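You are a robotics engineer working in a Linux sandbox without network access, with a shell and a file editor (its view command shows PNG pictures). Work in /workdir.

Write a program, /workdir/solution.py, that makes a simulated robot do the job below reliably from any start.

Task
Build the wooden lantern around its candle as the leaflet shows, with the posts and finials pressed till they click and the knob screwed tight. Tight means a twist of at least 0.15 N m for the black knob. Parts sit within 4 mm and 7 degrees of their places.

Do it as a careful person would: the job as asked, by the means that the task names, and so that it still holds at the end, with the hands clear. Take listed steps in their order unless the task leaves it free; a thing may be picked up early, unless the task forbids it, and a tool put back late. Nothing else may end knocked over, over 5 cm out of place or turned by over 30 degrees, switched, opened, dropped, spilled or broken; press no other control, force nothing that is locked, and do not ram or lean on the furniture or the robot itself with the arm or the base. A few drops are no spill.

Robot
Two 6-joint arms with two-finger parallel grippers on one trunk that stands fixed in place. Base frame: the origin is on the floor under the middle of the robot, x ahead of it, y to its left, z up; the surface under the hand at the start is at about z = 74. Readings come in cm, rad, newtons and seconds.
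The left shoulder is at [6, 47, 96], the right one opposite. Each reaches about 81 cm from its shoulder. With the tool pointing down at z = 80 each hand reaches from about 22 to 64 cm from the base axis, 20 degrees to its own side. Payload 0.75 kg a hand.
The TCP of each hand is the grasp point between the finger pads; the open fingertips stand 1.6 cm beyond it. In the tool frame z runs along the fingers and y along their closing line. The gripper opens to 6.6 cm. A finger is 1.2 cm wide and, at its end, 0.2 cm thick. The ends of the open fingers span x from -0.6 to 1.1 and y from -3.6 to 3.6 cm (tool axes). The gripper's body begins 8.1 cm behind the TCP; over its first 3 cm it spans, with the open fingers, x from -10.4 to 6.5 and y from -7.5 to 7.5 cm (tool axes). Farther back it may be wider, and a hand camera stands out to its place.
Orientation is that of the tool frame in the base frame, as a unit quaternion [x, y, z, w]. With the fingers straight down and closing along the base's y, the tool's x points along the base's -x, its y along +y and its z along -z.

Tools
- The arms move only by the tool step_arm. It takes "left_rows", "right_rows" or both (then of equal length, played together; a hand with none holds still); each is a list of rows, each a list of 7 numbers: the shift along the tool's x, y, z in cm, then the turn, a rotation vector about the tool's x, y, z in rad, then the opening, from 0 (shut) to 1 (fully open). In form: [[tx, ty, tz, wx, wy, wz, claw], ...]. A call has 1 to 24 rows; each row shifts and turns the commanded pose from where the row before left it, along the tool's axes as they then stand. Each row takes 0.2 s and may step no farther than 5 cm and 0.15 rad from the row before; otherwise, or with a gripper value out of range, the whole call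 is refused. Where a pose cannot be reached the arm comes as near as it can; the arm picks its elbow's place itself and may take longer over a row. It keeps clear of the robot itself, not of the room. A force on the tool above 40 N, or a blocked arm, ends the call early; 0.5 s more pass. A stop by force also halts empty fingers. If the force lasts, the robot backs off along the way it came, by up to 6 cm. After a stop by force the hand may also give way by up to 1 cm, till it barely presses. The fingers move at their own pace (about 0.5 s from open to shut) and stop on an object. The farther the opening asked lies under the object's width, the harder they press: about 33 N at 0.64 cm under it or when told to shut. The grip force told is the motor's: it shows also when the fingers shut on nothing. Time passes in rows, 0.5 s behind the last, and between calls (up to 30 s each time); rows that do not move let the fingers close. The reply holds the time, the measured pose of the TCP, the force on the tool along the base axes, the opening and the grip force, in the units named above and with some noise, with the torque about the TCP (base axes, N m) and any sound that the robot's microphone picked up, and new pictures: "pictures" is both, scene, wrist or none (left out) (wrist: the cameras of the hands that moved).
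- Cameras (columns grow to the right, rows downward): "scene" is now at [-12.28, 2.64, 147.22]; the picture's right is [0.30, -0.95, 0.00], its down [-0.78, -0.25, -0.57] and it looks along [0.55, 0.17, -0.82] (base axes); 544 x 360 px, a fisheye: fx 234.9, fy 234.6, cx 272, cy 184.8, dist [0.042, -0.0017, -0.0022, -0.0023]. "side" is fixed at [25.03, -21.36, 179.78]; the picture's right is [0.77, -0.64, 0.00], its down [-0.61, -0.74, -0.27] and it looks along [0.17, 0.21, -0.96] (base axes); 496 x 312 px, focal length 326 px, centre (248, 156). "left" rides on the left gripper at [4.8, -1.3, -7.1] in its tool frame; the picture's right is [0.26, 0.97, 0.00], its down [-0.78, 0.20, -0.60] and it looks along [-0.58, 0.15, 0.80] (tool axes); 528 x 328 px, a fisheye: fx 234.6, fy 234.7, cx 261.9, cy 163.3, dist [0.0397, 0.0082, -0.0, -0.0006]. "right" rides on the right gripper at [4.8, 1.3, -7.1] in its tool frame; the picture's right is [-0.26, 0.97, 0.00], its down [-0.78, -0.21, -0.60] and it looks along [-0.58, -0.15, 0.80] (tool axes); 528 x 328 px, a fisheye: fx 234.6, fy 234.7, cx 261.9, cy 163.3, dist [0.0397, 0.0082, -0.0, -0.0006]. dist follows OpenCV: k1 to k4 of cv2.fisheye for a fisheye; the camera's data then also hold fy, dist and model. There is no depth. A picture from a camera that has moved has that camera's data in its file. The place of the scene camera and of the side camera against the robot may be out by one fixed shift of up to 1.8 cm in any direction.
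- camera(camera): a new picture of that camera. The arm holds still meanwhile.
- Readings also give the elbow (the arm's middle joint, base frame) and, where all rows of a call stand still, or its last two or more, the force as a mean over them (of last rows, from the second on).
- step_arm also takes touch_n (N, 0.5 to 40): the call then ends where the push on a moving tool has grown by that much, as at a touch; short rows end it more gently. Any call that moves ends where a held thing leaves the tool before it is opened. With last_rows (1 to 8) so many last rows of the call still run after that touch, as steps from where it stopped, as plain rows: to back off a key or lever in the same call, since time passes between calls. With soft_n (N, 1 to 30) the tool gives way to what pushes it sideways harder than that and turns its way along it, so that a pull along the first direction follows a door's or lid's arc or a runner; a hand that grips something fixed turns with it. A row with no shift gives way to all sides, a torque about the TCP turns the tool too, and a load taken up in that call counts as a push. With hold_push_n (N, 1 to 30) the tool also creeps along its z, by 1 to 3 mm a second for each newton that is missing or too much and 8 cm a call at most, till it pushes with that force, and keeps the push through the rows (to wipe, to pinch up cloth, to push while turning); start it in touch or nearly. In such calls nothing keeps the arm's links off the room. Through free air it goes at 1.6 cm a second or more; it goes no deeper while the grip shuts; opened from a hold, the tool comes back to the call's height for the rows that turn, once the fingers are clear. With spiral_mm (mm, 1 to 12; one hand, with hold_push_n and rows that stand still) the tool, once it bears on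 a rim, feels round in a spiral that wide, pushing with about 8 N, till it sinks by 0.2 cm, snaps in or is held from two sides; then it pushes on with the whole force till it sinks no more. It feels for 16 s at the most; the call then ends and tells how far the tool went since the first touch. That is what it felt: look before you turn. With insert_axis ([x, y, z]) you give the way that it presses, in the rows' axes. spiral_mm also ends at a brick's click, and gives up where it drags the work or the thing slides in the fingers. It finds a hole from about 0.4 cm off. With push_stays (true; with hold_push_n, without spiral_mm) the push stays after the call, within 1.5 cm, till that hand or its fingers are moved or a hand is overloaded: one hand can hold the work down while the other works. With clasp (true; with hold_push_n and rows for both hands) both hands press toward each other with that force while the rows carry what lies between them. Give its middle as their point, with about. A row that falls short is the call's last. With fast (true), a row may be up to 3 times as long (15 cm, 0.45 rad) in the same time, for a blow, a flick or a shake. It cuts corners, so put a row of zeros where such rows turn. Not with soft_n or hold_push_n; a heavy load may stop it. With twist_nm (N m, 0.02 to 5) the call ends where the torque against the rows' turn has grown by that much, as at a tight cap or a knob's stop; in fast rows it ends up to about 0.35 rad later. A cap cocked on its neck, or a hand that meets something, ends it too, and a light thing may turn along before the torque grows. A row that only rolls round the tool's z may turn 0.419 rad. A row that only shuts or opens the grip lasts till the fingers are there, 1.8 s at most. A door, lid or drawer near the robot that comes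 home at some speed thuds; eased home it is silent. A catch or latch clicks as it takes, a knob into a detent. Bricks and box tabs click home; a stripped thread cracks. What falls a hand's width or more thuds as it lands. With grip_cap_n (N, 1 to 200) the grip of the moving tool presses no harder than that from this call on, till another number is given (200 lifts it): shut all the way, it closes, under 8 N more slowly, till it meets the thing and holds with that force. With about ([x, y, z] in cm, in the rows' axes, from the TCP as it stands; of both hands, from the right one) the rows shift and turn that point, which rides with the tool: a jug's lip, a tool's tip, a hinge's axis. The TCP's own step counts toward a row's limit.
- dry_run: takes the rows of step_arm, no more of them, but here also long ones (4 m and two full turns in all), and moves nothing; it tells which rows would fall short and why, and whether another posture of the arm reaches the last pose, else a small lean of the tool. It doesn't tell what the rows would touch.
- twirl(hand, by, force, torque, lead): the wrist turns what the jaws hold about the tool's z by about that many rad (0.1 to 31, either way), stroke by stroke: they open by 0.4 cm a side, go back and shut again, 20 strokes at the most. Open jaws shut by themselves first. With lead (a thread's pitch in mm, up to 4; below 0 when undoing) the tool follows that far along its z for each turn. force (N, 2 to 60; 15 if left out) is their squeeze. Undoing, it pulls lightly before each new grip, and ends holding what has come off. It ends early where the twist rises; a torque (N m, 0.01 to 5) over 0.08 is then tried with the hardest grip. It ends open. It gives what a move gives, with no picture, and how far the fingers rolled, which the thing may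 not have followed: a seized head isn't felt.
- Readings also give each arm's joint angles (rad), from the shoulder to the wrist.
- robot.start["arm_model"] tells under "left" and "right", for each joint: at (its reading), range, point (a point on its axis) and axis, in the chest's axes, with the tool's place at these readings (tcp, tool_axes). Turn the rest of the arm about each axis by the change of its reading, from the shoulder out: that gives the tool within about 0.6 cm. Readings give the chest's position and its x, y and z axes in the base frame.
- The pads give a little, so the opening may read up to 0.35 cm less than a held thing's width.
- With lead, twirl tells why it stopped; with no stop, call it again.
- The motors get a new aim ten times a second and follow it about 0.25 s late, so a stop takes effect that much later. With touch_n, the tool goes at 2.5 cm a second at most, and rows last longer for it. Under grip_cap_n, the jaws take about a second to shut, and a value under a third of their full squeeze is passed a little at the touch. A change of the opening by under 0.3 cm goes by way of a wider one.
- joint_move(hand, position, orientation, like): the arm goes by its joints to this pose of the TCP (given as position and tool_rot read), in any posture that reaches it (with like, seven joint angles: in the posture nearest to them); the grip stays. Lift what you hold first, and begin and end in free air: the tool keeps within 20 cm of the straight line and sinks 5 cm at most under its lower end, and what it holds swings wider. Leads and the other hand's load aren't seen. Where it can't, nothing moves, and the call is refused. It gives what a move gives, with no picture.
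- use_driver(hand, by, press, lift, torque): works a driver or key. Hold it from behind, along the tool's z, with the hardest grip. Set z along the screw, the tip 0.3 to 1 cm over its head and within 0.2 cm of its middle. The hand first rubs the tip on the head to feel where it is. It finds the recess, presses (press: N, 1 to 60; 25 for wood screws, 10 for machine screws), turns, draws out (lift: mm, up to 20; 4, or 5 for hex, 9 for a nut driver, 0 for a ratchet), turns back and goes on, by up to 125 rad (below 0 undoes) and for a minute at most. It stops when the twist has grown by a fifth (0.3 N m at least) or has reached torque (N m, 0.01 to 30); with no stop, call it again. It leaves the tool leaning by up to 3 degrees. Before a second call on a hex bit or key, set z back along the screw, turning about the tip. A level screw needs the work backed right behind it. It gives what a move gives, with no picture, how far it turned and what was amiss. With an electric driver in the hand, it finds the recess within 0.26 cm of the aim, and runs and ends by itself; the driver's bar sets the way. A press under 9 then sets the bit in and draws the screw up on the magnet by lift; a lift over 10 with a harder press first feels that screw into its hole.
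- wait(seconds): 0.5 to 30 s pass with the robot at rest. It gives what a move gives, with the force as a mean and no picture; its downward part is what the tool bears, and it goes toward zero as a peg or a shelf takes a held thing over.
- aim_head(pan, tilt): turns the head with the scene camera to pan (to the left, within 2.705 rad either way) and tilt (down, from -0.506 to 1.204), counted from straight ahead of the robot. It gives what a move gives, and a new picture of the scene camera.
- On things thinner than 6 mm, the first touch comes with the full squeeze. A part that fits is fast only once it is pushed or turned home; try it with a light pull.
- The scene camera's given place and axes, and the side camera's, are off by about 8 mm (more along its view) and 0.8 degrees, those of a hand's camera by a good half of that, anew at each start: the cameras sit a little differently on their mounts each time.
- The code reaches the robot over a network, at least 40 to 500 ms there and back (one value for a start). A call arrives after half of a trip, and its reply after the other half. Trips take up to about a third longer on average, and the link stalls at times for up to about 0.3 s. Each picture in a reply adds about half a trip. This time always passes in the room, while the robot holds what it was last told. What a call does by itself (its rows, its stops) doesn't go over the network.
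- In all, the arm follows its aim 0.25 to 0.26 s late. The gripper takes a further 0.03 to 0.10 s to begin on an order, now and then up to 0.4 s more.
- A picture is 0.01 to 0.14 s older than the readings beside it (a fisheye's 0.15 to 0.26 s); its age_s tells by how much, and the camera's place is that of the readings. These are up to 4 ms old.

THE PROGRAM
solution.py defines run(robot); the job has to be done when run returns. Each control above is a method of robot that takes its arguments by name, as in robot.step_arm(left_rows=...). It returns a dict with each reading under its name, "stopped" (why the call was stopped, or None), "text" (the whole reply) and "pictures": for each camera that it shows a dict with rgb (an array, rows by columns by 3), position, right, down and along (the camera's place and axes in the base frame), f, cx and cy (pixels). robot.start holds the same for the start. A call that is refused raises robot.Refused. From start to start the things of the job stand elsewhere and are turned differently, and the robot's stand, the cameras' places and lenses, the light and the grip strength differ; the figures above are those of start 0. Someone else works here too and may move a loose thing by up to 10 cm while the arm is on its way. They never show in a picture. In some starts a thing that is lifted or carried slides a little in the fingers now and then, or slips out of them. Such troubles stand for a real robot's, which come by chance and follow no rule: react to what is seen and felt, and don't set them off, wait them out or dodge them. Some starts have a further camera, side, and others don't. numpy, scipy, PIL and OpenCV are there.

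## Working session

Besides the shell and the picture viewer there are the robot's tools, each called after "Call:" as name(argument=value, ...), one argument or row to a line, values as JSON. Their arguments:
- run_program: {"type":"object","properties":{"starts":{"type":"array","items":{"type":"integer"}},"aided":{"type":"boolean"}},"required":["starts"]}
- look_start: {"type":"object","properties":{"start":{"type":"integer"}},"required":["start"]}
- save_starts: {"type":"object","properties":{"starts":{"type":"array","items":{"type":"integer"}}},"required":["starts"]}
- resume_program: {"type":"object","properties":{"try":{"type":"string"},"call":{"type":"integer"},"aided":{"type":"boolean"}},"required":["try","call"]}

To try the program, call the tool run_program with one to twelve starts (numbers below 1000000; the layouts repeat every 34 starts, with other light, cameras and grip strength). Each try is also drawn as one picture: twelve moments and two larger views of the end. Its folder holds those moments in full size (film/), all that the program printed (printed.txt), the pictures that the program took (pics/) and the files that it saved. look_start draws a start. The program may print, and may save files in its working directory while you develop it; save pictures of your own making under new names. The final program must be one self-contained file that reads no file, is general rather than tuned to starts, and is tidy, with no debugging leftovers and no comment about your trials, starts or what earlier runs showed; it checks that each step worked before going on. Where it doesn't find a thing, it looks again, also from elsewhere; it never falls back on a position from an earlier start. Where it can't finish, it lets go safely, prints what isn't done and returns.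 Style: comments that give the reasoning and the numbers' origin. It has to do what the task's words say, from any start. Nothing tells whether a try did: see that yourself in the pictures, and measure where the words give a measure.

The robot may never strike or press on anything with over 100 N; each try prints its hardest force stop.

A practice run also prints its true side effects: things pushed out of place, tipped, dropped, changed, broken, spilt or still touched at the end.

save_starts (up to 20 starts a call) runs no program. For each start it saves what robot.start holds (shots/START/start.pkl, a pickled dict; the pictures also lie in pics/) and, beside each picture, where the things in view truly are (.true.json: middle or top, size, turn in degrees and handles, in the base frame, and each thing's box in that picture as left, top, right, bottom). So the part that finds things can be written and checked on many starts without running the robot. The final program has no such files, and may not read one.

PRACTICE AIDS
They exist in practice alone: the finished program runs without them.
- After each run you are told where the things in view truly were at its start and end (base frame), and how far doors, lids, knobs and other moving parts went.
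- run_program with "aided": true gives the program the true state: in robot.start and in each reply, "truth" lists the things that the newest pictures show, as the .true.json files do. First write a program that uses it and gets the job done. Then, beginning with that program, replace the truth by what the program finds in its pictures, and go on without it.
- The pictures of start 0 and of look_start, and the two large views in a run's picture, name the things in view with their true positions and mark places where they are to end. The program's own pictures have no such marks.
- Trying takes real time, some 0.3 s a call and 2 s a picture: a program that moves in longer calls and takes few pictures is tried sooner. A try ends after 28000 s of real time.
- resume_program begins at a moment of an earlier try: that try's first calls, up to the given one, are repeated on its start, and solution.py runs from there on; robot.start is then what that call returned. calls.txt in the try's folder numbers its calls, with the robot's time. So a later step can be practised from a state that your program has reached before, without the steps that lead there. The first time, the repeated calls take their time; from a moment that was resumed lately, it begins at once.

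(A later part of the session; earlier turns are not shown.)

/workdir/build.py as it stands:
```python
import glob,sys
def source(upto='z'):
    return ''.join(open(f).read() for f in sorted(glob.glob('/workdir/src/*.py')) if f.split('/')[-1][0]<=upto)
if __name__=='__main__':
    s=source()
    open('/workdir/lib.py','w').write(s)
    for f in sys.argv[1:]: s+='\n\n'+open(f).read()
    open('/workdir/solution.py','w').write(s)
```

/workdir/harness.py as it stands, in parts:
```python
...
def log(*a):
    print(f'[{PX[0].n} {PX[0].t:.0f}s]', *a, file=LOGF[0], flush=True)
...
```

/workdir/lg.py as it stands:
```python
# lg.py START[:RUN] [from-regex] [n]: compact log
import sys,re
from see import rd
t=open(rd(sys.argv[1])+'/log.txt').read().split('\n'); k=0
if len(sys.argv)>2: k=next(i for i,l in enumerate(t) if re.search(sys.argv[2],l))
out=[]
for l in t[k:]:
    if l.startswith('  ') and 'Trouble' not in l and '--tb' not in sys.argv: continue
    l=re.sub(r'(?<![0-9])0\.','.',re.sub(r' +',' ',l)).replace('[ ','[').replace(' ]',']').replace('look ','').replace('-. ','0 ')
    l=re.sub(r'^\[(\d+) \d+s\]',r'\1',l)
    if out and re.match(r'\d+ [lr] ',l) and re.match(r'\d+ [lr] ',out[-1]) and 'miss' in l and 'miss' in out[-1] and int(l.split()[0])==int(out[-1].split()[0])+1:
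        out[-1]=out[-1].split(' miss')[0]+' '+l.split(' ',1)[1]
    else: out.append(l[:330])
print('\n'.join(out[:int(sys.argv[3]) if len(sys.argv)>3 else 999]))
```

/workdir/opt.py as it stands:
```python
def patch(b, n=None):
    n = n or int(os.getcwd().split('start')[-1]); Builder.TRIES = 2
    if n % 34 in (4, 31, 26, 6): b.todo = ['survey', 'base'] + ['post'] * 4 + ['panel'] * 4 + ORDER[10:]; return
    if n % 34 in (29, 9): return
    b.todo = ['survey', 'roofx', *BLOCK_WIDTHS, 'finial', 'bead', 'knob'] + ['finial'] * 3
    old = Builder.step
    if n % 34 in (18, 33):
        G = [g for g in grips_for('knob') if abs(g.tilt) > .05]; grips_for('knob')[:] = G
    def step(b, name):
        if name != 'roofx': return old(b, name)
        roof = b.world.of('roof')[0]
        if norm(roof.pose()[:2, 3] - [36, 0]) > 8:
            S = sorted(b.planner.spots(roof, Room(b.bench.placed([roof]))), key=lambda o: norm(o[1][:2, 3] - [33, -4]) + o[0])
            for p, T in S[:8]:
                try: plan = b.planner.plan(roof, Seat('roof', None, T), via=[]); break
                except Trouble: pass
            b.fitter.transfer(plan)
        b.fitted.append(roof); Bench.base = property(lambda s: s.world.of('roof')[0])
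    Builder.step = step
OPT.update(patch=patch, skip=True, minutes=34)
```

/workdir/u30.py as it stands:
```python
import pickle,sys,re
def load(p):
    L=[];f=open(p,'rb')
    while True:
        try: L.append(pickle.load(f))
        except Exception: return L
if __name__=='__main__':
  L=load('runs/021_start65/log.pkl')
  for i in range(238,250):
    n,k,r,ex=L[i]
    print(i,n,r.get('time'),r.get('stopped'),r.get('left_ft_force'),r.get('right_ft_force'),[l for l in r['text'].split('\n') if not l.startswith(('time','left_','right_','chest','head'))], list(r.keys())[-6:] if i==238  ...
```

```bash
cd /workdir; cat src/d_finding.py src/e_room.py
```

```text
# ---------------------------------------------------------------- finding things

LOOSE = ['dish', 'candle', 'roof', *BLOCK_WIDTHS, 'bead', 'knob'] + ['finial'] * 4   # the parts that have no rack


def box_corners(middle, half):
    return middle + half * np.array(list(itertools.product((-1, 1), repeat=3)))


class Finder:
    """Finds things in pictures whose poses are known: by colour in a view from above, then by edges."""
    # For each kind: its colour, the height at which it is widest, that width, and whether it is round.
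    LOOKS = {'tray': (GREEN, 1.0, TRAY_SIZE, False), 'base': (BROWN, 1.6, (14.5, 14.5), False),
             'roof': (WHITE, 2.8, (13.2, 13.2), False), 'candle': (CREAM, 5.0, (4.4, 4.4), True),
             'dish': (BROWN, 1.3, (5.8, 5.8), True), 'bead': (WHITE, 1.9, (2.1, 2.1), True),
             'knob': (BLACK, 1.8, (3.0, 3.0), True), 'finial': (BLACK, 1.2, (1.8, 1.8), True),
             **{name: (BROWN, 1.1, (wide, wide), False) for name, wide in BLOCK_WIDTHS.items()}}
    AREA = np.array([[14.0, -78.0], [92.0, 70.0]])   # all of the table that either arm can reach
    GLIMPSE = 0.02   # the weight of the faintest view that counts in full; one from 30 cm above has 1

    def __init__(self, world):
        self.world = world
        self.probe = Thing(world, None, pose(), np.zeros(6))   # stands in for a guess while it is tested
        self.front = None   # the table's front edge, as x = front[0] + front[1] * y

    def floor_at(self, place):
        """The height of what a thing would stand on here."""
        for tray in self.world.of('tray'):
            if (abs(carry(inverse(tray.pose()), place)[:2]) < np.array(TRAY_SIZE) / 2).all():
                return TABLE + TRAY_FLOOR
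        return TABLE

    def on_table(self, places, margin=0.0):
        return places[..., 0] > self.front[0] + self.front[1] * places[..., 1] + margin

    def from_above(self, pictures, colour, height, cell, known=()):
        """The colour on a level plane and how well each cell was seen, leaving out what known things hide."""
        x, y = (np.arange(low, high, cell) for low, high in self.AREA.T)
        grid = np.stack(np.meshgrid(x, y, [TABLE + height], indexing='ij'), -1)[:, :, 0]
        total, weight = np.zeros(grid.shape[:2], np.float32), np.zeros(grid.shape[:2], np.float32)
        coarse = grid[::4, ::4]   # the projection is smooth, so every fourth cell is enough
        index = np.mgrid[:len(x), :len(y)].astype(np.float32) / 4
        for picture in pictures:
            free = picture.free.copy()
            for thing in known:
                for block in thing.shape.blocks:
                    picture.blot(free, carry(thing.pose(), box_corners(*block)), 1)
            way = picture.T[:3, 3] - coarse
            sharpness = np.maximum(way[..., 2], 0) ** 4 / norm(way) ** 6 * 30 ** 2   # near and steep counts most
            maps = np.dstack([picture.pixels(coarse), sharpness]).astype(np.float32)
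            u, v, sharpness = cv2.split(cv2.remap(maps, index[1], index[0], cv2.INTER_LINEAR, borderMode=cv2.BORDER_REPLICATE))
            seen = sharpness * cv2.remap(free, u, v, cv2.INTER_NEAREST)
            total += seen * cv2.remap(picture.paint[colour], u, v, cv2.INTER_LINEAR) / 255
            weight += seen
        return grid, total / (weight + 1e-6), weight

    def find_front_edge(self, pictures):
        """The table begins where the brown floor and the robot's black stand end."""
        grid, brown, weight = self.from_above(pictures, BROWN, 0, 0.5)
        seen = ramp(weight, 0, self.GLIMPSE)
        off = (brown + self.from_above(pictures, BLACK, 0, 0.5)[1] > 0.5) * seen
        on = seen - off
        split = (np.cumsum(off - 1.5 * on, 0)[:70]).argmax(0)
        columns = np.flatnonzero((abs(grid[0, :, 1]) < 45) & (split > 0) & (seen[split + 3, np.arange(len(split))] > 0.9))
        x, y = grid[split[columns], columns, 0] + 0.25, grid[0, columns, 1]
        lines = [(np.median(x - slope * y), slope) for slope in np.arange(-0.3, 0.3, 0.01)]
        self.front = min(lines, key=lambda line: np.minimum(abs(x - line[0] - line[1] * y), 1.5).sum())

    def find_leaflet(self, picture):
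        """The leaflet is the one leaning sheet that is full of print and has plain wall around it."""
        light = picture.tones[..., 0].astype(np.float32)
        printed = cv2.morphologyEx(light, cv2.MORPH_BLACKHAT, np.ones((7, 7))) > 0.15 * cv2.dilate(light, np.ones((7, 7)))
        printed = cv2.blur(cv2.morphologyEx(printed.astype(np.float32), cv2.MORPH_CLOSE, np.ones((9, 9))), (3, 3))
        wide, high = SHAPES['leaflet'].half[1], SHAPES['leaflet'].height
        sheet = [(0, y, z) for y in np.linspace(2 - wide, wide - 2, 10) for z in np.linspace(2, high - 2, 8)]
        around = [(0, y, z) for y in (-wide - 0.5, wide + 0.5) for z in np.linspace(8, high, 10)]
        around += [(0, y, high + 1) for y in np.linspace(-wide, wide, 12)]
        places = np.mgrid[52:84:0.7, -25:25:0.7, TABLE:TABLE + 1].reshape(3, -1).T
        options = []
        for yaw in np.arange(-0.3, 0.31, 0.05):
            R = about_z(yaw) @ about_y(LEAFLET_LEAN)
            inside, outside = (picture.sample(printed, picture.pixels(places[:, None] + np.array(points) @ R.T)).mean(1)
                               for points in (sheet, around))
            options.append(((inside - outside).max(), pose(places[(inside - outside).argmax()], R)))
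        return self.world.add('leaflet', max(options, key=lambda option: option[0])[1], spread(1.0, 0.01, 0.01, 0.04))

    def guesses(self, kind, pictures, count, known):
        """The poses at which the kind's colour fills its outline and stops there, best first."""
        colour, height, size, is_round = self.LOOKS[kind]
        cell = max(0.25, size[0] / 24)
        grid, paint, weight = self.from_above(pictures, colour, height, cell, known)
        seen, band = ramp(weight, 0, self.GLIMPSE), max(0.7, size[0] / 10)
        half = int((norm(size) / 2 + band) / cell) + 1
        cells = np.mgrid[-half:half + 1, -half:half + 1].transpose(1, 2, 0) * cell
        yaws = [0] if is_round else np.radians(np.arange(-30, 31, 5) if kind == 'tray' else np.arange(-45, 45, 10))
        scores = []
        for yaw in yaws:
            beyond = norm(cells) - size[0] / 2 if is_round else (abs(cells @ about_z(yaw)[:2, :2]) - np.array(size) / 2).max(-1)
            means = []
            for kernel, doubt in (((beyond < 0) & (beyond > -2 * band), 0.25), ((beyond > 0) & (beyond < band), 0.05)):
                kernel = (kernel / kernel.sum()).astype(np.float32)
                means.append(cv2.filter2D(paint * seen, -1, kernel) / (cv2.filter2D(seen, -1, kernel) * (1 - doubt) + doubt))
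            scores.append(means[0] - means[1])
        best = np.max(scores, 0)
        if self.front is not None:
            best *= self.on_table(grid)
        found = []
        for _ in range(count):
            i, j = np.unravel_index(best.argmax(), best.shape)
            if best[i, j] < 0.2:
                break
            place = grid[i, j] * [1, 1, 0]
            floor = TABLE if kind in ('tray', 'base') else TABLE + 1.4 if kind == 'roof' else self.floor_at(place)
            found.append((float(best[i, j]), upright(place + floor * UP, yaws[np.argmax([score[i, j] for score in scores])])))
            best[norm(grid[..., :2] - place[:2]) < 0.7 * size[1]] = 0
        return found

    def settle(self, thing, pictures, doubt):
        """Fits one thing to its four best pictures; returns the share of its edges found, and how many were sought."""
        start, prior, middle = thing.pose(), np.diag(np.asarray(doubt, float) ** -2), thing.middle()
        others = [(other.shape, other.pose()) for other in self.world.things if other is not thing]
        sights = []
        for picture in sorted(pictures, key=lambda picture: norm(picture.T[:3, 3] - middle)):
            if len(sights) < 4 and picture.has(picture.free, picture.pixels(middle)):
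                sights += [sight for sight in [Sight(picture, thing, start, others)] if sight.count >= 10]
        for reach in (16, 12, 8, 5, 3.5, 2.5)[2 * (thing.shape.height < 5):] if sights else ():
            for sight in sights:
                sight.project(thing.pose())
                sight.search(reach)
            to_middle = np.block([[np.eye(3), skew(thing.pose()[:3, 3] - thing.middle())], [np.zeros((3, 3)), np.eye(3)]])
            H, g = (sum(terms) for terms in zip(*(sight.evidence() for sight in sights)))
            step = np.linalg.solve(to_middle.T @ H @ to_middle + prior, to_middle.T @ g + prior @ step_to(start, thing.pose()))
            thing.put(nudged(thing.pose(), step), doubt)
        return agreement(sights), sum(sight.worth.sum() for sight in sights)

    def obstacles(self):
        return [thing for thing in self.world.things if thing.kind not in ('tray', 'wall', 'stand')]

    def coverage(self, pictures):
        """Places all over the table, and how well the pictures show what may lie there."""
        grid, _, weight = self.from_above(pictures, BLACK, 1.0, 1.5, self.obstacles())
        return grid, weight

    def find(self, kinds, pictures):
        """Adds to the world those of the kinds that show in the pictures, the clearest first."""
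        kinds, found = list(kinds), []
        for group in (('roof', 'candle'), tuple(self.LOOKS)):   # tall things hide small ones
            options, known = [], self.obstacles()
            for kind in sorted(set(kinds) & set(group)):
                self.probe.kind, self.probe.shape = kind, SHAPES[kind]
                for score, T in self.guesses(kind, pictures, kinds.count(kind) + 3, known):
                    self.probe.put(T, self.doubt(kind, 0.6))
                    share, worth = self.settle(self.probe, pictures, self.doubt(kind, 0.6))
                    options.append((share * worth / (worth + 4) + 0.5 * score, kind, self.probe.pose()))
            for merit, kind, T in sorted(options, key=lambda option: -option[0]):
                taken = any(norm(T[:2, 3] - thing.pose()[:2, 3]) < 0.8 * max(thing.shape.half[0], SHAPES[kind].half[0])
                            for thing in self.world.of('base', *LOOSE) if thing.kind != 'roof' and thing.parent is None)
                if merit > 0.7 and kind in kinds and not taken:
                    found.append(self.world.add(kind, T, self.doubt(kind, 0.25)))
                    kinds.remove(kind)
        return found

    @staticmethod
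    def doubt(kind, shift):
        """Loose parts stand flat, but the roof may lie askew on a rim or on other parts."""
        return spread(shift, shift, shift / 5, shift / 4) if kind == 'roof' else spread(shift, 0.02, 0.003, shift / 3)


# ---------------------------------------------------------------- keeping clear

def skin(shape, spacing):
    """Points all over a shape's surface."""
    found = []
    for (middle, half), rounded in zip(shape.blocks, shape.rounding):
        grid = np.stack(np.meshgrid(*(np.linspace(-1, 1, int(2 * h / spacing) + 2) for h in half)), -1).reshape(-1, 3)
        grid = grid[abs(grid).max(1) > 0.999]
        if rounded:
            grid[:, :2] *= (abs(grid[:, :2]).max(1) / (norm(grid[:, :2]) + 1e-9))[:, None]
        found.append(middle + grid * half)
    return np.vstack(found)


def bulk(gap, load=None):
    """The hand, with its load as a shape and a pose in the tool frame, as balls: rows of x, y, z and radius."""
    sections = np.array(FINGER)[::-1]
    points = []
    for z in (1.6, 1.1, 0.5, -0.3, -1.2, -2.3, -3.4, -4.7, -5.9, -7.0):
        back, front, thick = (np.interp(z, sections[:, 0], sections[:, k]) for k in (1, 2, 3))
        points += [(x, side * (gap / 2 + y), z, 0) for side in (-1, 1)
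                   for x in (back, (back + front) / 2, front) for y in (0, thick / 2, thick)]
    balls = [points, np.pad(GRIPPER_SKIN, ((0, 0), (0, 1)), constant_values=0.6)]
    if load is not None:
        shape, T = load
        balls.append(np.pad(carry(T, skin(shape, np.clip(shape.radius / 4, 0.6, 1.6))), ((0, 0), (0, 1))))
    return np.vstack(balls)


GRIPPER_SKIN = skin(SHAPES['gripper'], 2.4)


class Room:
    """The table and what stands on it, as boxes with rounded upright edges."""
    FAR = 5.0   # gaps wider than this are not told apart

    def __init__(self, placed):
        blocks = [(T[:3, :3], carry(T, middle), half, rounded) for shape, T in placed
                  for (middle, half), rounded in zip(shape.blocks, shape.rounding)]
        self.axes, self.middles, halves, self.rounding = map(np.array, zip(*blocks))
        self.cores = halves - np.outer(self.rounding, [1, 1, 0])
        self.extents = (abs(self.axes) @ halves[..., None])[..., 0] + self.FAR

    def gap(self, T, balls, upward=1.0):
        """The least gap round the balls at pose T. Gaps above a thing count upward times their size."""
        points, radii = carry(T, balls[:, :3]), balls[:, 3]
        near = ((self.middles + self.extents > points.min(0)) & (self.middles - self.extents < points.max(0))).all(1)
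        out = abs((points - self.middles[near, None]) @ self.axes[near]) - self.cores[near, None]
        x, y = out[..., 0], out[..., 1]
        side = np.hypot(np.maximum(x, 0), np.maximum(y, 0)) + np.minimum(np.maximum(x, y), 0) - self.rounding[near, None]
        gaps = np.maximum(side - radii, (out[..., 2] - radii) * upward)
        return min(gaps.min(initial=self.FAR), (points[:, 2] - radii - TABLE).min() * upward)


def apart(T0, T1):
    """How far the hand's outermost parts, some 25 cm round the TCP, move between two poses."""
    step = step_to(T1, T0)
    return np.hypot(norm(step[:3]), 25 * norm(step[3:]))


class Router:
    """Finds a way through the room for one hand, as straight runs of its joints."""

    def __init__(self, hand, room, balls):
        self.hand, self.room, self.balls = hand, room, balls

    def gap(self, q):
        T, points, _ = linkage(self.hand.side, q)
        forearm = np.c_[np.linspace(points[2], points[3], 8), np.full(8, 4.0)]
        return min(self.room.gap(self.hand.pose(q), self.balls), self.room.gap(pose(), forearm))

    def length(self, q0, q1):
        poses = [linkage(self.hand.side, q)[0] for q in np.linspace(q0, q1, 4)]
        return sum(apart(a, b) for a, b in zip(poses, poses[1:])) + 1e-3

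    def run(self, q0, q1, least):
        """Rows from q0 to q1, slow at both ends and near things, and their cost; None if the gap is too small."""
        length, done, cost, rows, gap = self.length(q0, q1), 0.0, 0.0, [], self.gap(q0)
        while done < length:
            step = min(np.clip(0.9 * gap, 0.7, 3.2), 0.6 + 0.7 * done, 0.25 + 0.5 * (length - done))
            done = min(done + step, length)
            rows.append(q0 + (q1 - q0) * done / length)
            gap = self.gap(rows[-1])
            if gap < least:
                return None, np.inf
            cost += step * (1 + 3 * max(3.0 - gap, 0) ** 2)   # soft joints sway by a centimetre or two
        return rows, cost

    def lifted(self, q, height):
        """The posture raised by this height, and drawn in where the arm is too short for that."""
        T = shifted(linkage(self.hand.side, q)[0], height * UP)
        wrist = T[:3, 3] - T[:3, 2] * HAND_LENGTH - SHOULDER[self.hand.side]
        too_far = norm(wrist[:2]) - np.sqrt(max(57.5 ** 2 - wrist[2] ** 2, 0))
        return joints_for(self.hand.side, shifted(T, -max(too_far, 0) * unit(wrist * [1, 1, 0])))

    def way(self, q0, q1):
        least = min(0.8, self.gap(q0) - 0.25, self.gap(q1) - 0.25)
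        stops = [q0, q1] + [self.lifted(q, height) for q in (q0, q1) for height in (3, 7, 12, 18, 25)]
        stops.append(self.lifted((q0 + q1) / 2, 20))
        chance, runs = np.random.default_rng(0), {}
        for _ in range(3):
            stops = stops[:2] + [q for q in stops[2:] if np.isfinite(strain(q)) and self.gap(q) > least]
            poses = [linkage(self.hand.side, q)[0] for q in stops]
            costs = np.array([[runs[a.tobytes(), b.tobytes()][1] if (a.tobytes(), b.tobytes()) in runs
                               else max(apart(Ta, Tb), 25 * abs(a - b)[5]) for b, Tb in zip(stops, poses)]
                              for a, Ta in zip(stops, poses)])
            while True:   # only the runs of the cheapest way are tried out, till one holds no surprise
                total, before = dijkstra(costs + 8, indices=0, return_predecessors=True)
                if not np.isfinite(total[1]):
                    break
                legs = [(before[1], 1)]
                while legs[0][0]:
                    legs.insert(0, (before[legs[0][0]], legs[0][0]))
                keys = [(stops[i].tobytes(), stops[j].tobytes()) for i, j in legs]
                if all(key in runs for key in keys):
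                    return [q for key in keys for q in runs[key][0]]
                for (i, j), key in zip(legs, keys):
                    if key not in runs:
                        runs[key] = self.run(stops[i], stops[j], least)
                        costs[i, j] = runs[key][1]
            stops += [self.lifted(q + chance.normal(0, [0.15, 0.15, 0.2, 0.2, 0.3, 0.6]), chance.uniform(0, 15))
                      for q in (q0, q1) for _ in range(10)]
        raise Trouble(f'the {self.hand.side} hand has no clear way')
```

```bash
cd /workdir; for s in 51 52; do python - <<E
from u30 import load
import re
L=load('/workdir/runs/021_start$s/log.pkl')
i=next(i for i,e in enumerate(L) if 'left the tool' in e[2]['text'])
for j in range(i-5,i+8):
    n,k,r,ex=L[j]
    print(j,n,len(k.get('right_rows',[])),r.get('time'),r.get('right_position'),r.get('right_finger_gap'),r.get('stopped'),[(t['centre'],t['tilt']) for t in r.get('truth',[]) if 'large' in t['name']])
E
done; python lg.py 51 "=== large" 16 | cut -c1-200; grep -n "thud" -B12 runs/015_start36/log.txt | cut -c1-140 | tail -16
```

```text
48 step_arm 6 123.0 [42.83, -16.46, 76.42] 6.6 None [([42.9, -16.2, 75.1], 0)]
49 camera 0 None None None None [([42.9, -16.2, 75.1], 0)]
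50 step_arm 2 124.5 [42.84, -16.49, 76.39] 5.71 None [([42.9, -16.2, 75.1], 0)]
51 step_arm 7 126.5 [42.86, -16.51, 78.85] 5.71 None [([42.9, -16.3, 77.6], 0)]
52 camera 0 None None None None [([42.9, -16.3, 77.6], 0)]
53 step_arm 24 130.4 [42.73, -16.32, 85.96] 0.0 stopped in row 10 (right hand): the held thing left the tool; the commanded pose is now the measured one [([42.6, -16.4, 75.1], 0)]
54 step_arm 2 131.8 [42.8, -16.39, 85.95] 6.61 None [([42.6, -16.4, 75.1], 0)]
55 step_arm 6 133.6 [43.05, -15.5, 89.99] 6.61 None [([42.6, -16.4, 75.1], 0)]
56 joint_move 0 134.4 [43.06, -15.48, 90.02] 6.61 None [([42.6, -16.4, 75.1], 0)]
57 step_arm 9 137.4 [39.45, -13.85, 86.29] 6.61 None [([42.6, -16.4, 75.1], 0)]
58 camera 0 None None None None [([42.6, -16.4, 75.1], 0)]
59 step_arm 9 142.1 [42.67, -13.39, 86.74] 6.61 None [([42.6, -16.4, 75.1], 0)]
60 camera 0 None None None None [([42.6, -16.4, 75.1], 0)]
63 step_arm 9 166.7 [64.33, -32.18, 77.48] 6.53 None [([65.4, -31.6, 74.6], 0)]
64 camera 0 None None None None [([65.4, -31.6, 74.6], 0)]
65 step_arm 5 169.0 [65.5, -31.87, 75.58] 6.56 None [([65.4, -31.6, 74.6], 0)]
66 camera 0 None None None None [([65.4, -31.6, 74.6], 0)]
67 step_arm 2 171.4 [65.6, -31.72, 75.59] 5.68 None [([65.6, -31.5, 74.6], 0)]
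68 step_arm 7 173.9 [65.61, -31.74, 78.1] 0.0 stopped in row 7 (right hand): the held thing left the tool; the commanded pose is now the measured one [([65.6, -31.5, 74.6], 0)]
69 step_arm 2 175.5 [65.56, -31.78, 78.05] 6.59 None [([65.6, -31.5, 74.6], 0)]
70 step_arm 6 177.5 [64.91, -31.83, 82.44] 6.59 None [([65.6, -31.5, 74.6], 0)]
71 joint_move 0 178.5 [64.91, -31.81, 82.43] 6.59 None [([65.6, -31.5, 74.6], 0)]
72 step_arm 24 184.3 [63.44, -34.38, 86.26] 6.59 None [([65.6, -31.5, 74.6], 0)]
73 step_arm 8 186.7 [63.22, -34.84, 87.55] 6.59 None [([65.6, -31.5, 74.6], 0)]
74 camera 0 None None None None [([65.6, -31.5, 74.6], 0)]
75 step_arm 24 194.5 [61.32, -32.89, 85.51] 6.59 None [([65.6, -31.5, 74.6], 0)]
41 ===== large block cpu 20 min 3
41 plan large block right cost 1.3 tilt .3 open 6.6 lean .00 [43.48 -16.19 74.51] -> [38.38 2.2 75.89] q [.87 1.26 -.21 1.24 2.57] [.88 1.17 -.03 .84 .26]
45 r .90 larg .99/95 off [.23 -.03 -10.93]
47 r .83 larg .82/106 off [.32 .14 -2.3]
49 r .82 larg .79/101 off [.04 -.02 .]
50 shut 5.71
52 r .86 larg .70/88 in 1,-3,-2
53 ! step_arm ['stopped in row 10 (right hand): the held thing left the tool; the commanded pose is now the measured one']
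53 X step Trouble('the right arm was stopped: stopped in row 10 (right hand): the held thing left the tool; the commanded pose is now the measured one') < step step add transfer put travel follow play
56 X recover Missing('the large block is not where it was') < recover
56 ===== large block cpu 24 min 4
58 r .91 
58 found 1 of 1 [('lar', 43.1, -16.4)]
58 plan large block right cost 1.6 tilt .3 open 6.6 lean .00 [43.12 -16.44 74.51] -> [38.38 2.2 75.89] q [.85 1.29 -.2 1.23 2.61] [.87 1.18 -.03 .83 .26]
60 r .97 larg 1.00/95 off [.06 -.06 -10.99]
62 r .91 larg .88/106 off [-.09 . -2.17]
174-[300 591s] look r 0.74 post 0.20/59 miss [-0.54  0.01  1.26] [7. 7. 1.] inhand [ 0.02 -0.04  0.18]
175-[301 594s] lower to 0.40: above 0.47
176-[302 594s] look l 0.81 post 0.35/48 miss [ 0.32 -0.13  0.86] [-2. -7. 17.] inhand [ 0.02 -0.04  0.19]
177-[303 594s] look r 0.70 post 0.17/59 miss [ 0.32 -0.13  0.86] [-2. -7. 17.] inhand [ 0.02 -0.04  0.19]
178-[304 608s]    ! step_arm ['the left tool went since the first touch: [-1.01, -0.05, -0.12]']
179-[305 608s] look l 0.81 post 0.37/48 miss [-0.65  0.12  0.72] [19. -8. 28.] inhand [ 0.02 -0.04  0.19]
180-[306 608s] look r 0.77 post 0.22/59 miss [-0.65  0.12  0.72] [19. -8. 28.] inhand [ 0.02 -0.04  0.19]
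181-[307 611s] lower to -0.10: above 0.75
182-[308 613s] press 10 [2.5, -3.3, 21.8] z 88.38 gap 1.92
183-[309 614s] press 18 [3.0, -5.8, 22.0] z 87.40 gap 1.96
184-[310 616s] press 26 [-0.9, -0.4, 1.3] z 82.90 gap 1.94
185-[311 618s] press 0 [1.8, -3.5, 0.5] z 82.54 gap 1.94
186:[312 619s]    ! step_arm ['heard: thud, thud']
187:[313 622s]    ! step_arm ['heard: thud']
```

```bash
cd /workdir; python lg.py 52 "^\[37[4-9]" 400 | cut -c1-190 | awk '/=====/{p=1} p' | head -42;  python lg.py 40 "^\[[0-9]* .*base is not" 1 | cut -c1-200; grep -B8 "base is not" runs/021_start40/log.txt | cut -c1-170 | head -12
```

```text
385 ===== knob cpu 133 min 22
385 plan knob left cost 6.7 tilt .2 open 4.3 lean .00 [64.83 33.96 73.97] -> [62.5 45.16 74.] q [1.02 .92 -.02 1. .03] [.91 1.14 -.19 .95 .89]
387 trace base .68 25,-46,0,0,1,45
387 l .85 knob 1.00/36 off [.04 .06 -10.79]
390 l .91 knob .91/46 off [.06 -.27 -2.31]
392 l .96 knob .96/47 off [-.24 .03 .1]
394 l .96 knob .96/47 off [.02 -.12 .01]
395 shut 2.9
397 l .93 knob .93/27 in -2,-2,-6
399 l .85 knob .93/27 miss -14,1,119/-3,4,0 in -1,-3,-10
401 sink .70 up .13 miss 14,-19,3/0,-3,0
402 sink .10 up .23 miss 15,-20,3/-1,-4,0
406 l .87 knob .96/45 off [-.04 -.08 -3.37]
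406 left knob miss 17,-19,0/0,0,0
406 plan knob left cost 2.5 tilt .1 open 4.3 lean .00 [62.67 44.96 74.] -> [37.72 1.91 80.93] q [.95 1.06 -.01 1.03 -.04] [.78 1.13 . 1.13 -.2]
410 l .95 knob .95/38 off [.02 .06 -11.02]
413 l .95 knob .95/42 off [-.08 -.04 -2.34]
415 l .98 knob .98/43 off [-.31 -.06 -.06]
417 l .98 knob .98/46 off [.14 .05 .15]
419 l .93 knob .93/46 off [.11 -.02 .07]
420 shut 2.86
422 l .88 knob .88/26 in 2,2,-1
425 trace base .93 -25,32,0,1,0,-56
425 l .78 knob .84/25 r .73 knob .82/10 miss 12,-4,183/5,-3,0 in -1,5,3 LOW pane .00/25
427 hover 0 miss -5,1,127/-7,-1,0 aim 0,0
428 l .78 knob .88/24 r .73 knob .83/11 miss -4,0,127/-9,-2,0 in 0,4,2 LOW pane .00/25
430 sink .66 up .31 miss -9,19,85/4,0,0
431 l .78 knob .88/24 r .77 knob .86/10 miss -4,-2,85/7,1,0 in -2,4,4 LOW pane .00/25
433 ! twirl ['fingers rolled: 2.827', 'strokes: 4', 'stopped: the grip shut on nothing']
434 X step Trouble('the left hand cannot reach there') < step step add transfer put screw let_go move line joints
436 ===== knob cpu 151 min 26
436 plan knob left cost 2.5 tilt .1 open 4.3 lean .00 [37.66 2.05 80.92] -> [37.66 2.05 80.92] q [.78 1.14 -.01 1.12 -.06] [.78 1.14 . 1.12 -.2]
439 l .61 knob .02/38 off [-.11 .03 -10.99] LOW roof .01/88 LOW smal .00/29 LOW medi .02/59 LOW fini .00/16 LOW larg .08/46
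439 X step Missing('the knob is not where it was') < step step add transfer begin take approach
446 ===== finial cpu 159 min 27
446 plan finial right cost .8 tilt -.3 open 3.1 lean .00 [25.78 -24.82 74.02] -> [32.33 7.17 75.53] q [.49 2.05 .1 .92 .1] [.93 1.09 .21 .91 2.41]
449 r .94 fini 1.00/20 off [.01 .08 -11.12]
452 r .81 fini .80/37 off [-.07 .05 -2.34]
454 r .68 fini .68/44 off [-.05 0 .05]
455 shut 1.68
457 r .69 fini .67/21 in 2,-3,4
460 r .26 fini .72/21 l .72 fini 1.00/3 miss -69,44,210/-1,2,0 in 5,-8,1 LOW roof .22/88
110 X new Missing('the base is not where it was') < step move_base slide begin take approach
[99 232s] sink 0.70 up 0.17 miss -3,5,8/3,2,0
[100 233s] sink 0.11 up 0.27 miss -1,5,7/4,1,0
[104 238s] look r 0.96 knob 0.95/40 off [-0.09  0.08 -3.45]
[104 238s] left knob miss -3,1,0/0,0,0
[104 238s] plan base right cost 0.1 tilt 0.2 open 2.1 lean 0.00 [48.29 -7.25 74.  ] -> [36. -4. 74.] q [0.88 1.14 0.01 0.94 0.11] [ 0.7   1.5   0.04  0.77 -0.02]
[107 253s] look r 0.94 base 1.00/121 off [  0.08  -0.14 -10.87]
[110 258s] trace base 0.37 3,234,0,1,0,-21
[110 258s] look r 0.50 base 0.02/91 off [ 0.08  0.07 -2.13]
[110 258s]  X  new Missing('the base is not where it was') < step move_base slide begin take approach
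```

```bash
cd /workdir
cat sub.py; cat fake.py | head -70; python see.py 52 289 301 304 s67 226 232 244 --raw --sc=5 --crop=215,70,325,180 --cols=3
```

```text
def sub(f,a,b,n=1):
    f=f if '/' in f or f.endswith('.py') else __import__('glob').glob('/workdir/src/'+f+'_*.py')[0]
    s=open(f).read(); assert s.count(a)>=1,(f,a); assert n==0 or s.count(a)==n,(f,a,s.count(a)); open(f,'w').write(s.replace(a,b))
# kinematic dry run of the job logic on recorded layouts (no vision, no physics)
import build,sys,time,pickle,os,glob,traceback,types
src=build.source()+'\n'+open('harness.py').read().replace("exec(open('/workdir/opt.py').read())","")
exec(compile(src,'lib_fake','exec')); open('lib_fake','w').write(src)
class Fake:
    class Refused(Exception): pass
    def __init__(s):
        s.start=pickle.load(open('/workdir/shots/0/start.pkl','rb')); s.t=0
        s.q={h:np.array(s.start[h+'_joint angles'])[READINGS]*SIGNS[h] for h in HANDS}; s.g={h:6.6 for h in HANDS}; s.rows=0
    def reply(s):
        r=dict(stopped=None,text='heard: snap',time=s.t,pictures={})
        for h in HANDS:
            r[h+'_joint angles']=np.insert(s.q[h]*SIGNS[h],2,0); r[h+'_finger_gap']=s.g[h]; r[h+'_ft_force']=[0,0,0]; r[h+'_torque']=[0,0,0]
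            T=linkage(h,s.q[h])[0]; r[h+'_position']=T[:3,3]; r[h+'_tool_rot']=Rotation.from_matrix(T[:3,:3]).as_quat()
        return r
    def camera(s,**k): return s.reply()
    def joint_move(s,**k): return s.reply()
    def wait(s,**k): return s.reply()
    def twirl(s,**k): s.g[k['hand']]=4; h=k['hand']; s.q[h]=joints_for(h,shifted(linkage(h,s.q[h])[0],-.3*UP)); return {**s.reply(),'text':'twist'}
    def step_arm(s,**k):
        for h in HANDS:
            for row in k.get(h+'_rows',[]):
                assert norm(row[:3])<=5 and norm(row[3:6])<=.15,row
                T=linkage(h,s.q[h])[0]@pose(row[:3],turn(row[3:6])); s.q[h]=joints_for(h,T); s.g[h]=row[6]*6.6 or GRIPS[OPT['focus'].kind][2]; s.t+=.2
        s.t+=.7; return s.reply()
Hand.SAG=Hand.SAG*0; Hand.PLAY=Hand.PLAY*0; Hand.STIFFNESS=Hand.STIFFNESS*1e5
class AnySight(dict):
    def __missing__(s,k): return types.SimpleNamespace(share=1.,worth=np.ones(30),count=30)
def nolook(b,h,*a,**k): NPIC[0]+=1; return types.SimpleNamespace(sights=AnySight(),T=h.camera.pose())
Bench.look=nolook
def layout(n):
    return pickle.load(open(f'/workdir/layouts/{n}.pkl','rb'))
def fake(n,verbose=False,patch=None):
    os.chdir('/tmp'); LOGF[:]=[open(f'/tmp/fake{n}.txt','w')]; PX[:]=[Proxy(Fake())]; B[:]=[]; B.append(Builder(PX[0])); b=B[0]; things,front=layout(n); made=[]; NPIC[0]=0
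    for kind,T,par in things: made.append(b.world.add(kind,T,np.zeros(6),None if par is None else made[par]))
    b.bench.finder.front=front; b.todo.pop(0); t0=time.process_time()
    for h in b.bench.hands.values(): b.bench.park(h)
    if os.environ.get('OPT'): exec(open('/workdir/opt.py').read(),globals()); OPT['patch'](b,n+34); b.todo.remove('survey')
    try: b.build(); res='ok' if not b.todo else 'NOT DONE '+b.todo[0]
    except Exception as e: res='FAILED %s %r'%(b.todo[:1],e); log(traceback.format_exc()); verbose and traceback.print_exc()
    txt=open(f'/tmp/fake{n}.txt').read().split('\n'); P=[l.split() for l in txt if ' plan ' in l]
    print(n,res,'site',None if b.site is None else b.site[:2,3],'t %.0f cpu %.0f pics %d'%(PX[0].t,time.process_time()-t0,NPIC[0]),'moves',len(P),'hard:',' '.join('%s:%s:%s'%(p[3][:3],p[p.index('cost')-1][0],p[p.index('cost')+1]) for p in P if float(p[p.index('cost')+1])>2.5),flush=True)
def checkpoint(*a): pass
Pk=lambda f:types.SimpleNamespace(dump=lambda b:None)
if __name__=='__main__':
    for n in sys.argv[1:]: fake(int(n),len(sys.argv)==2)
```

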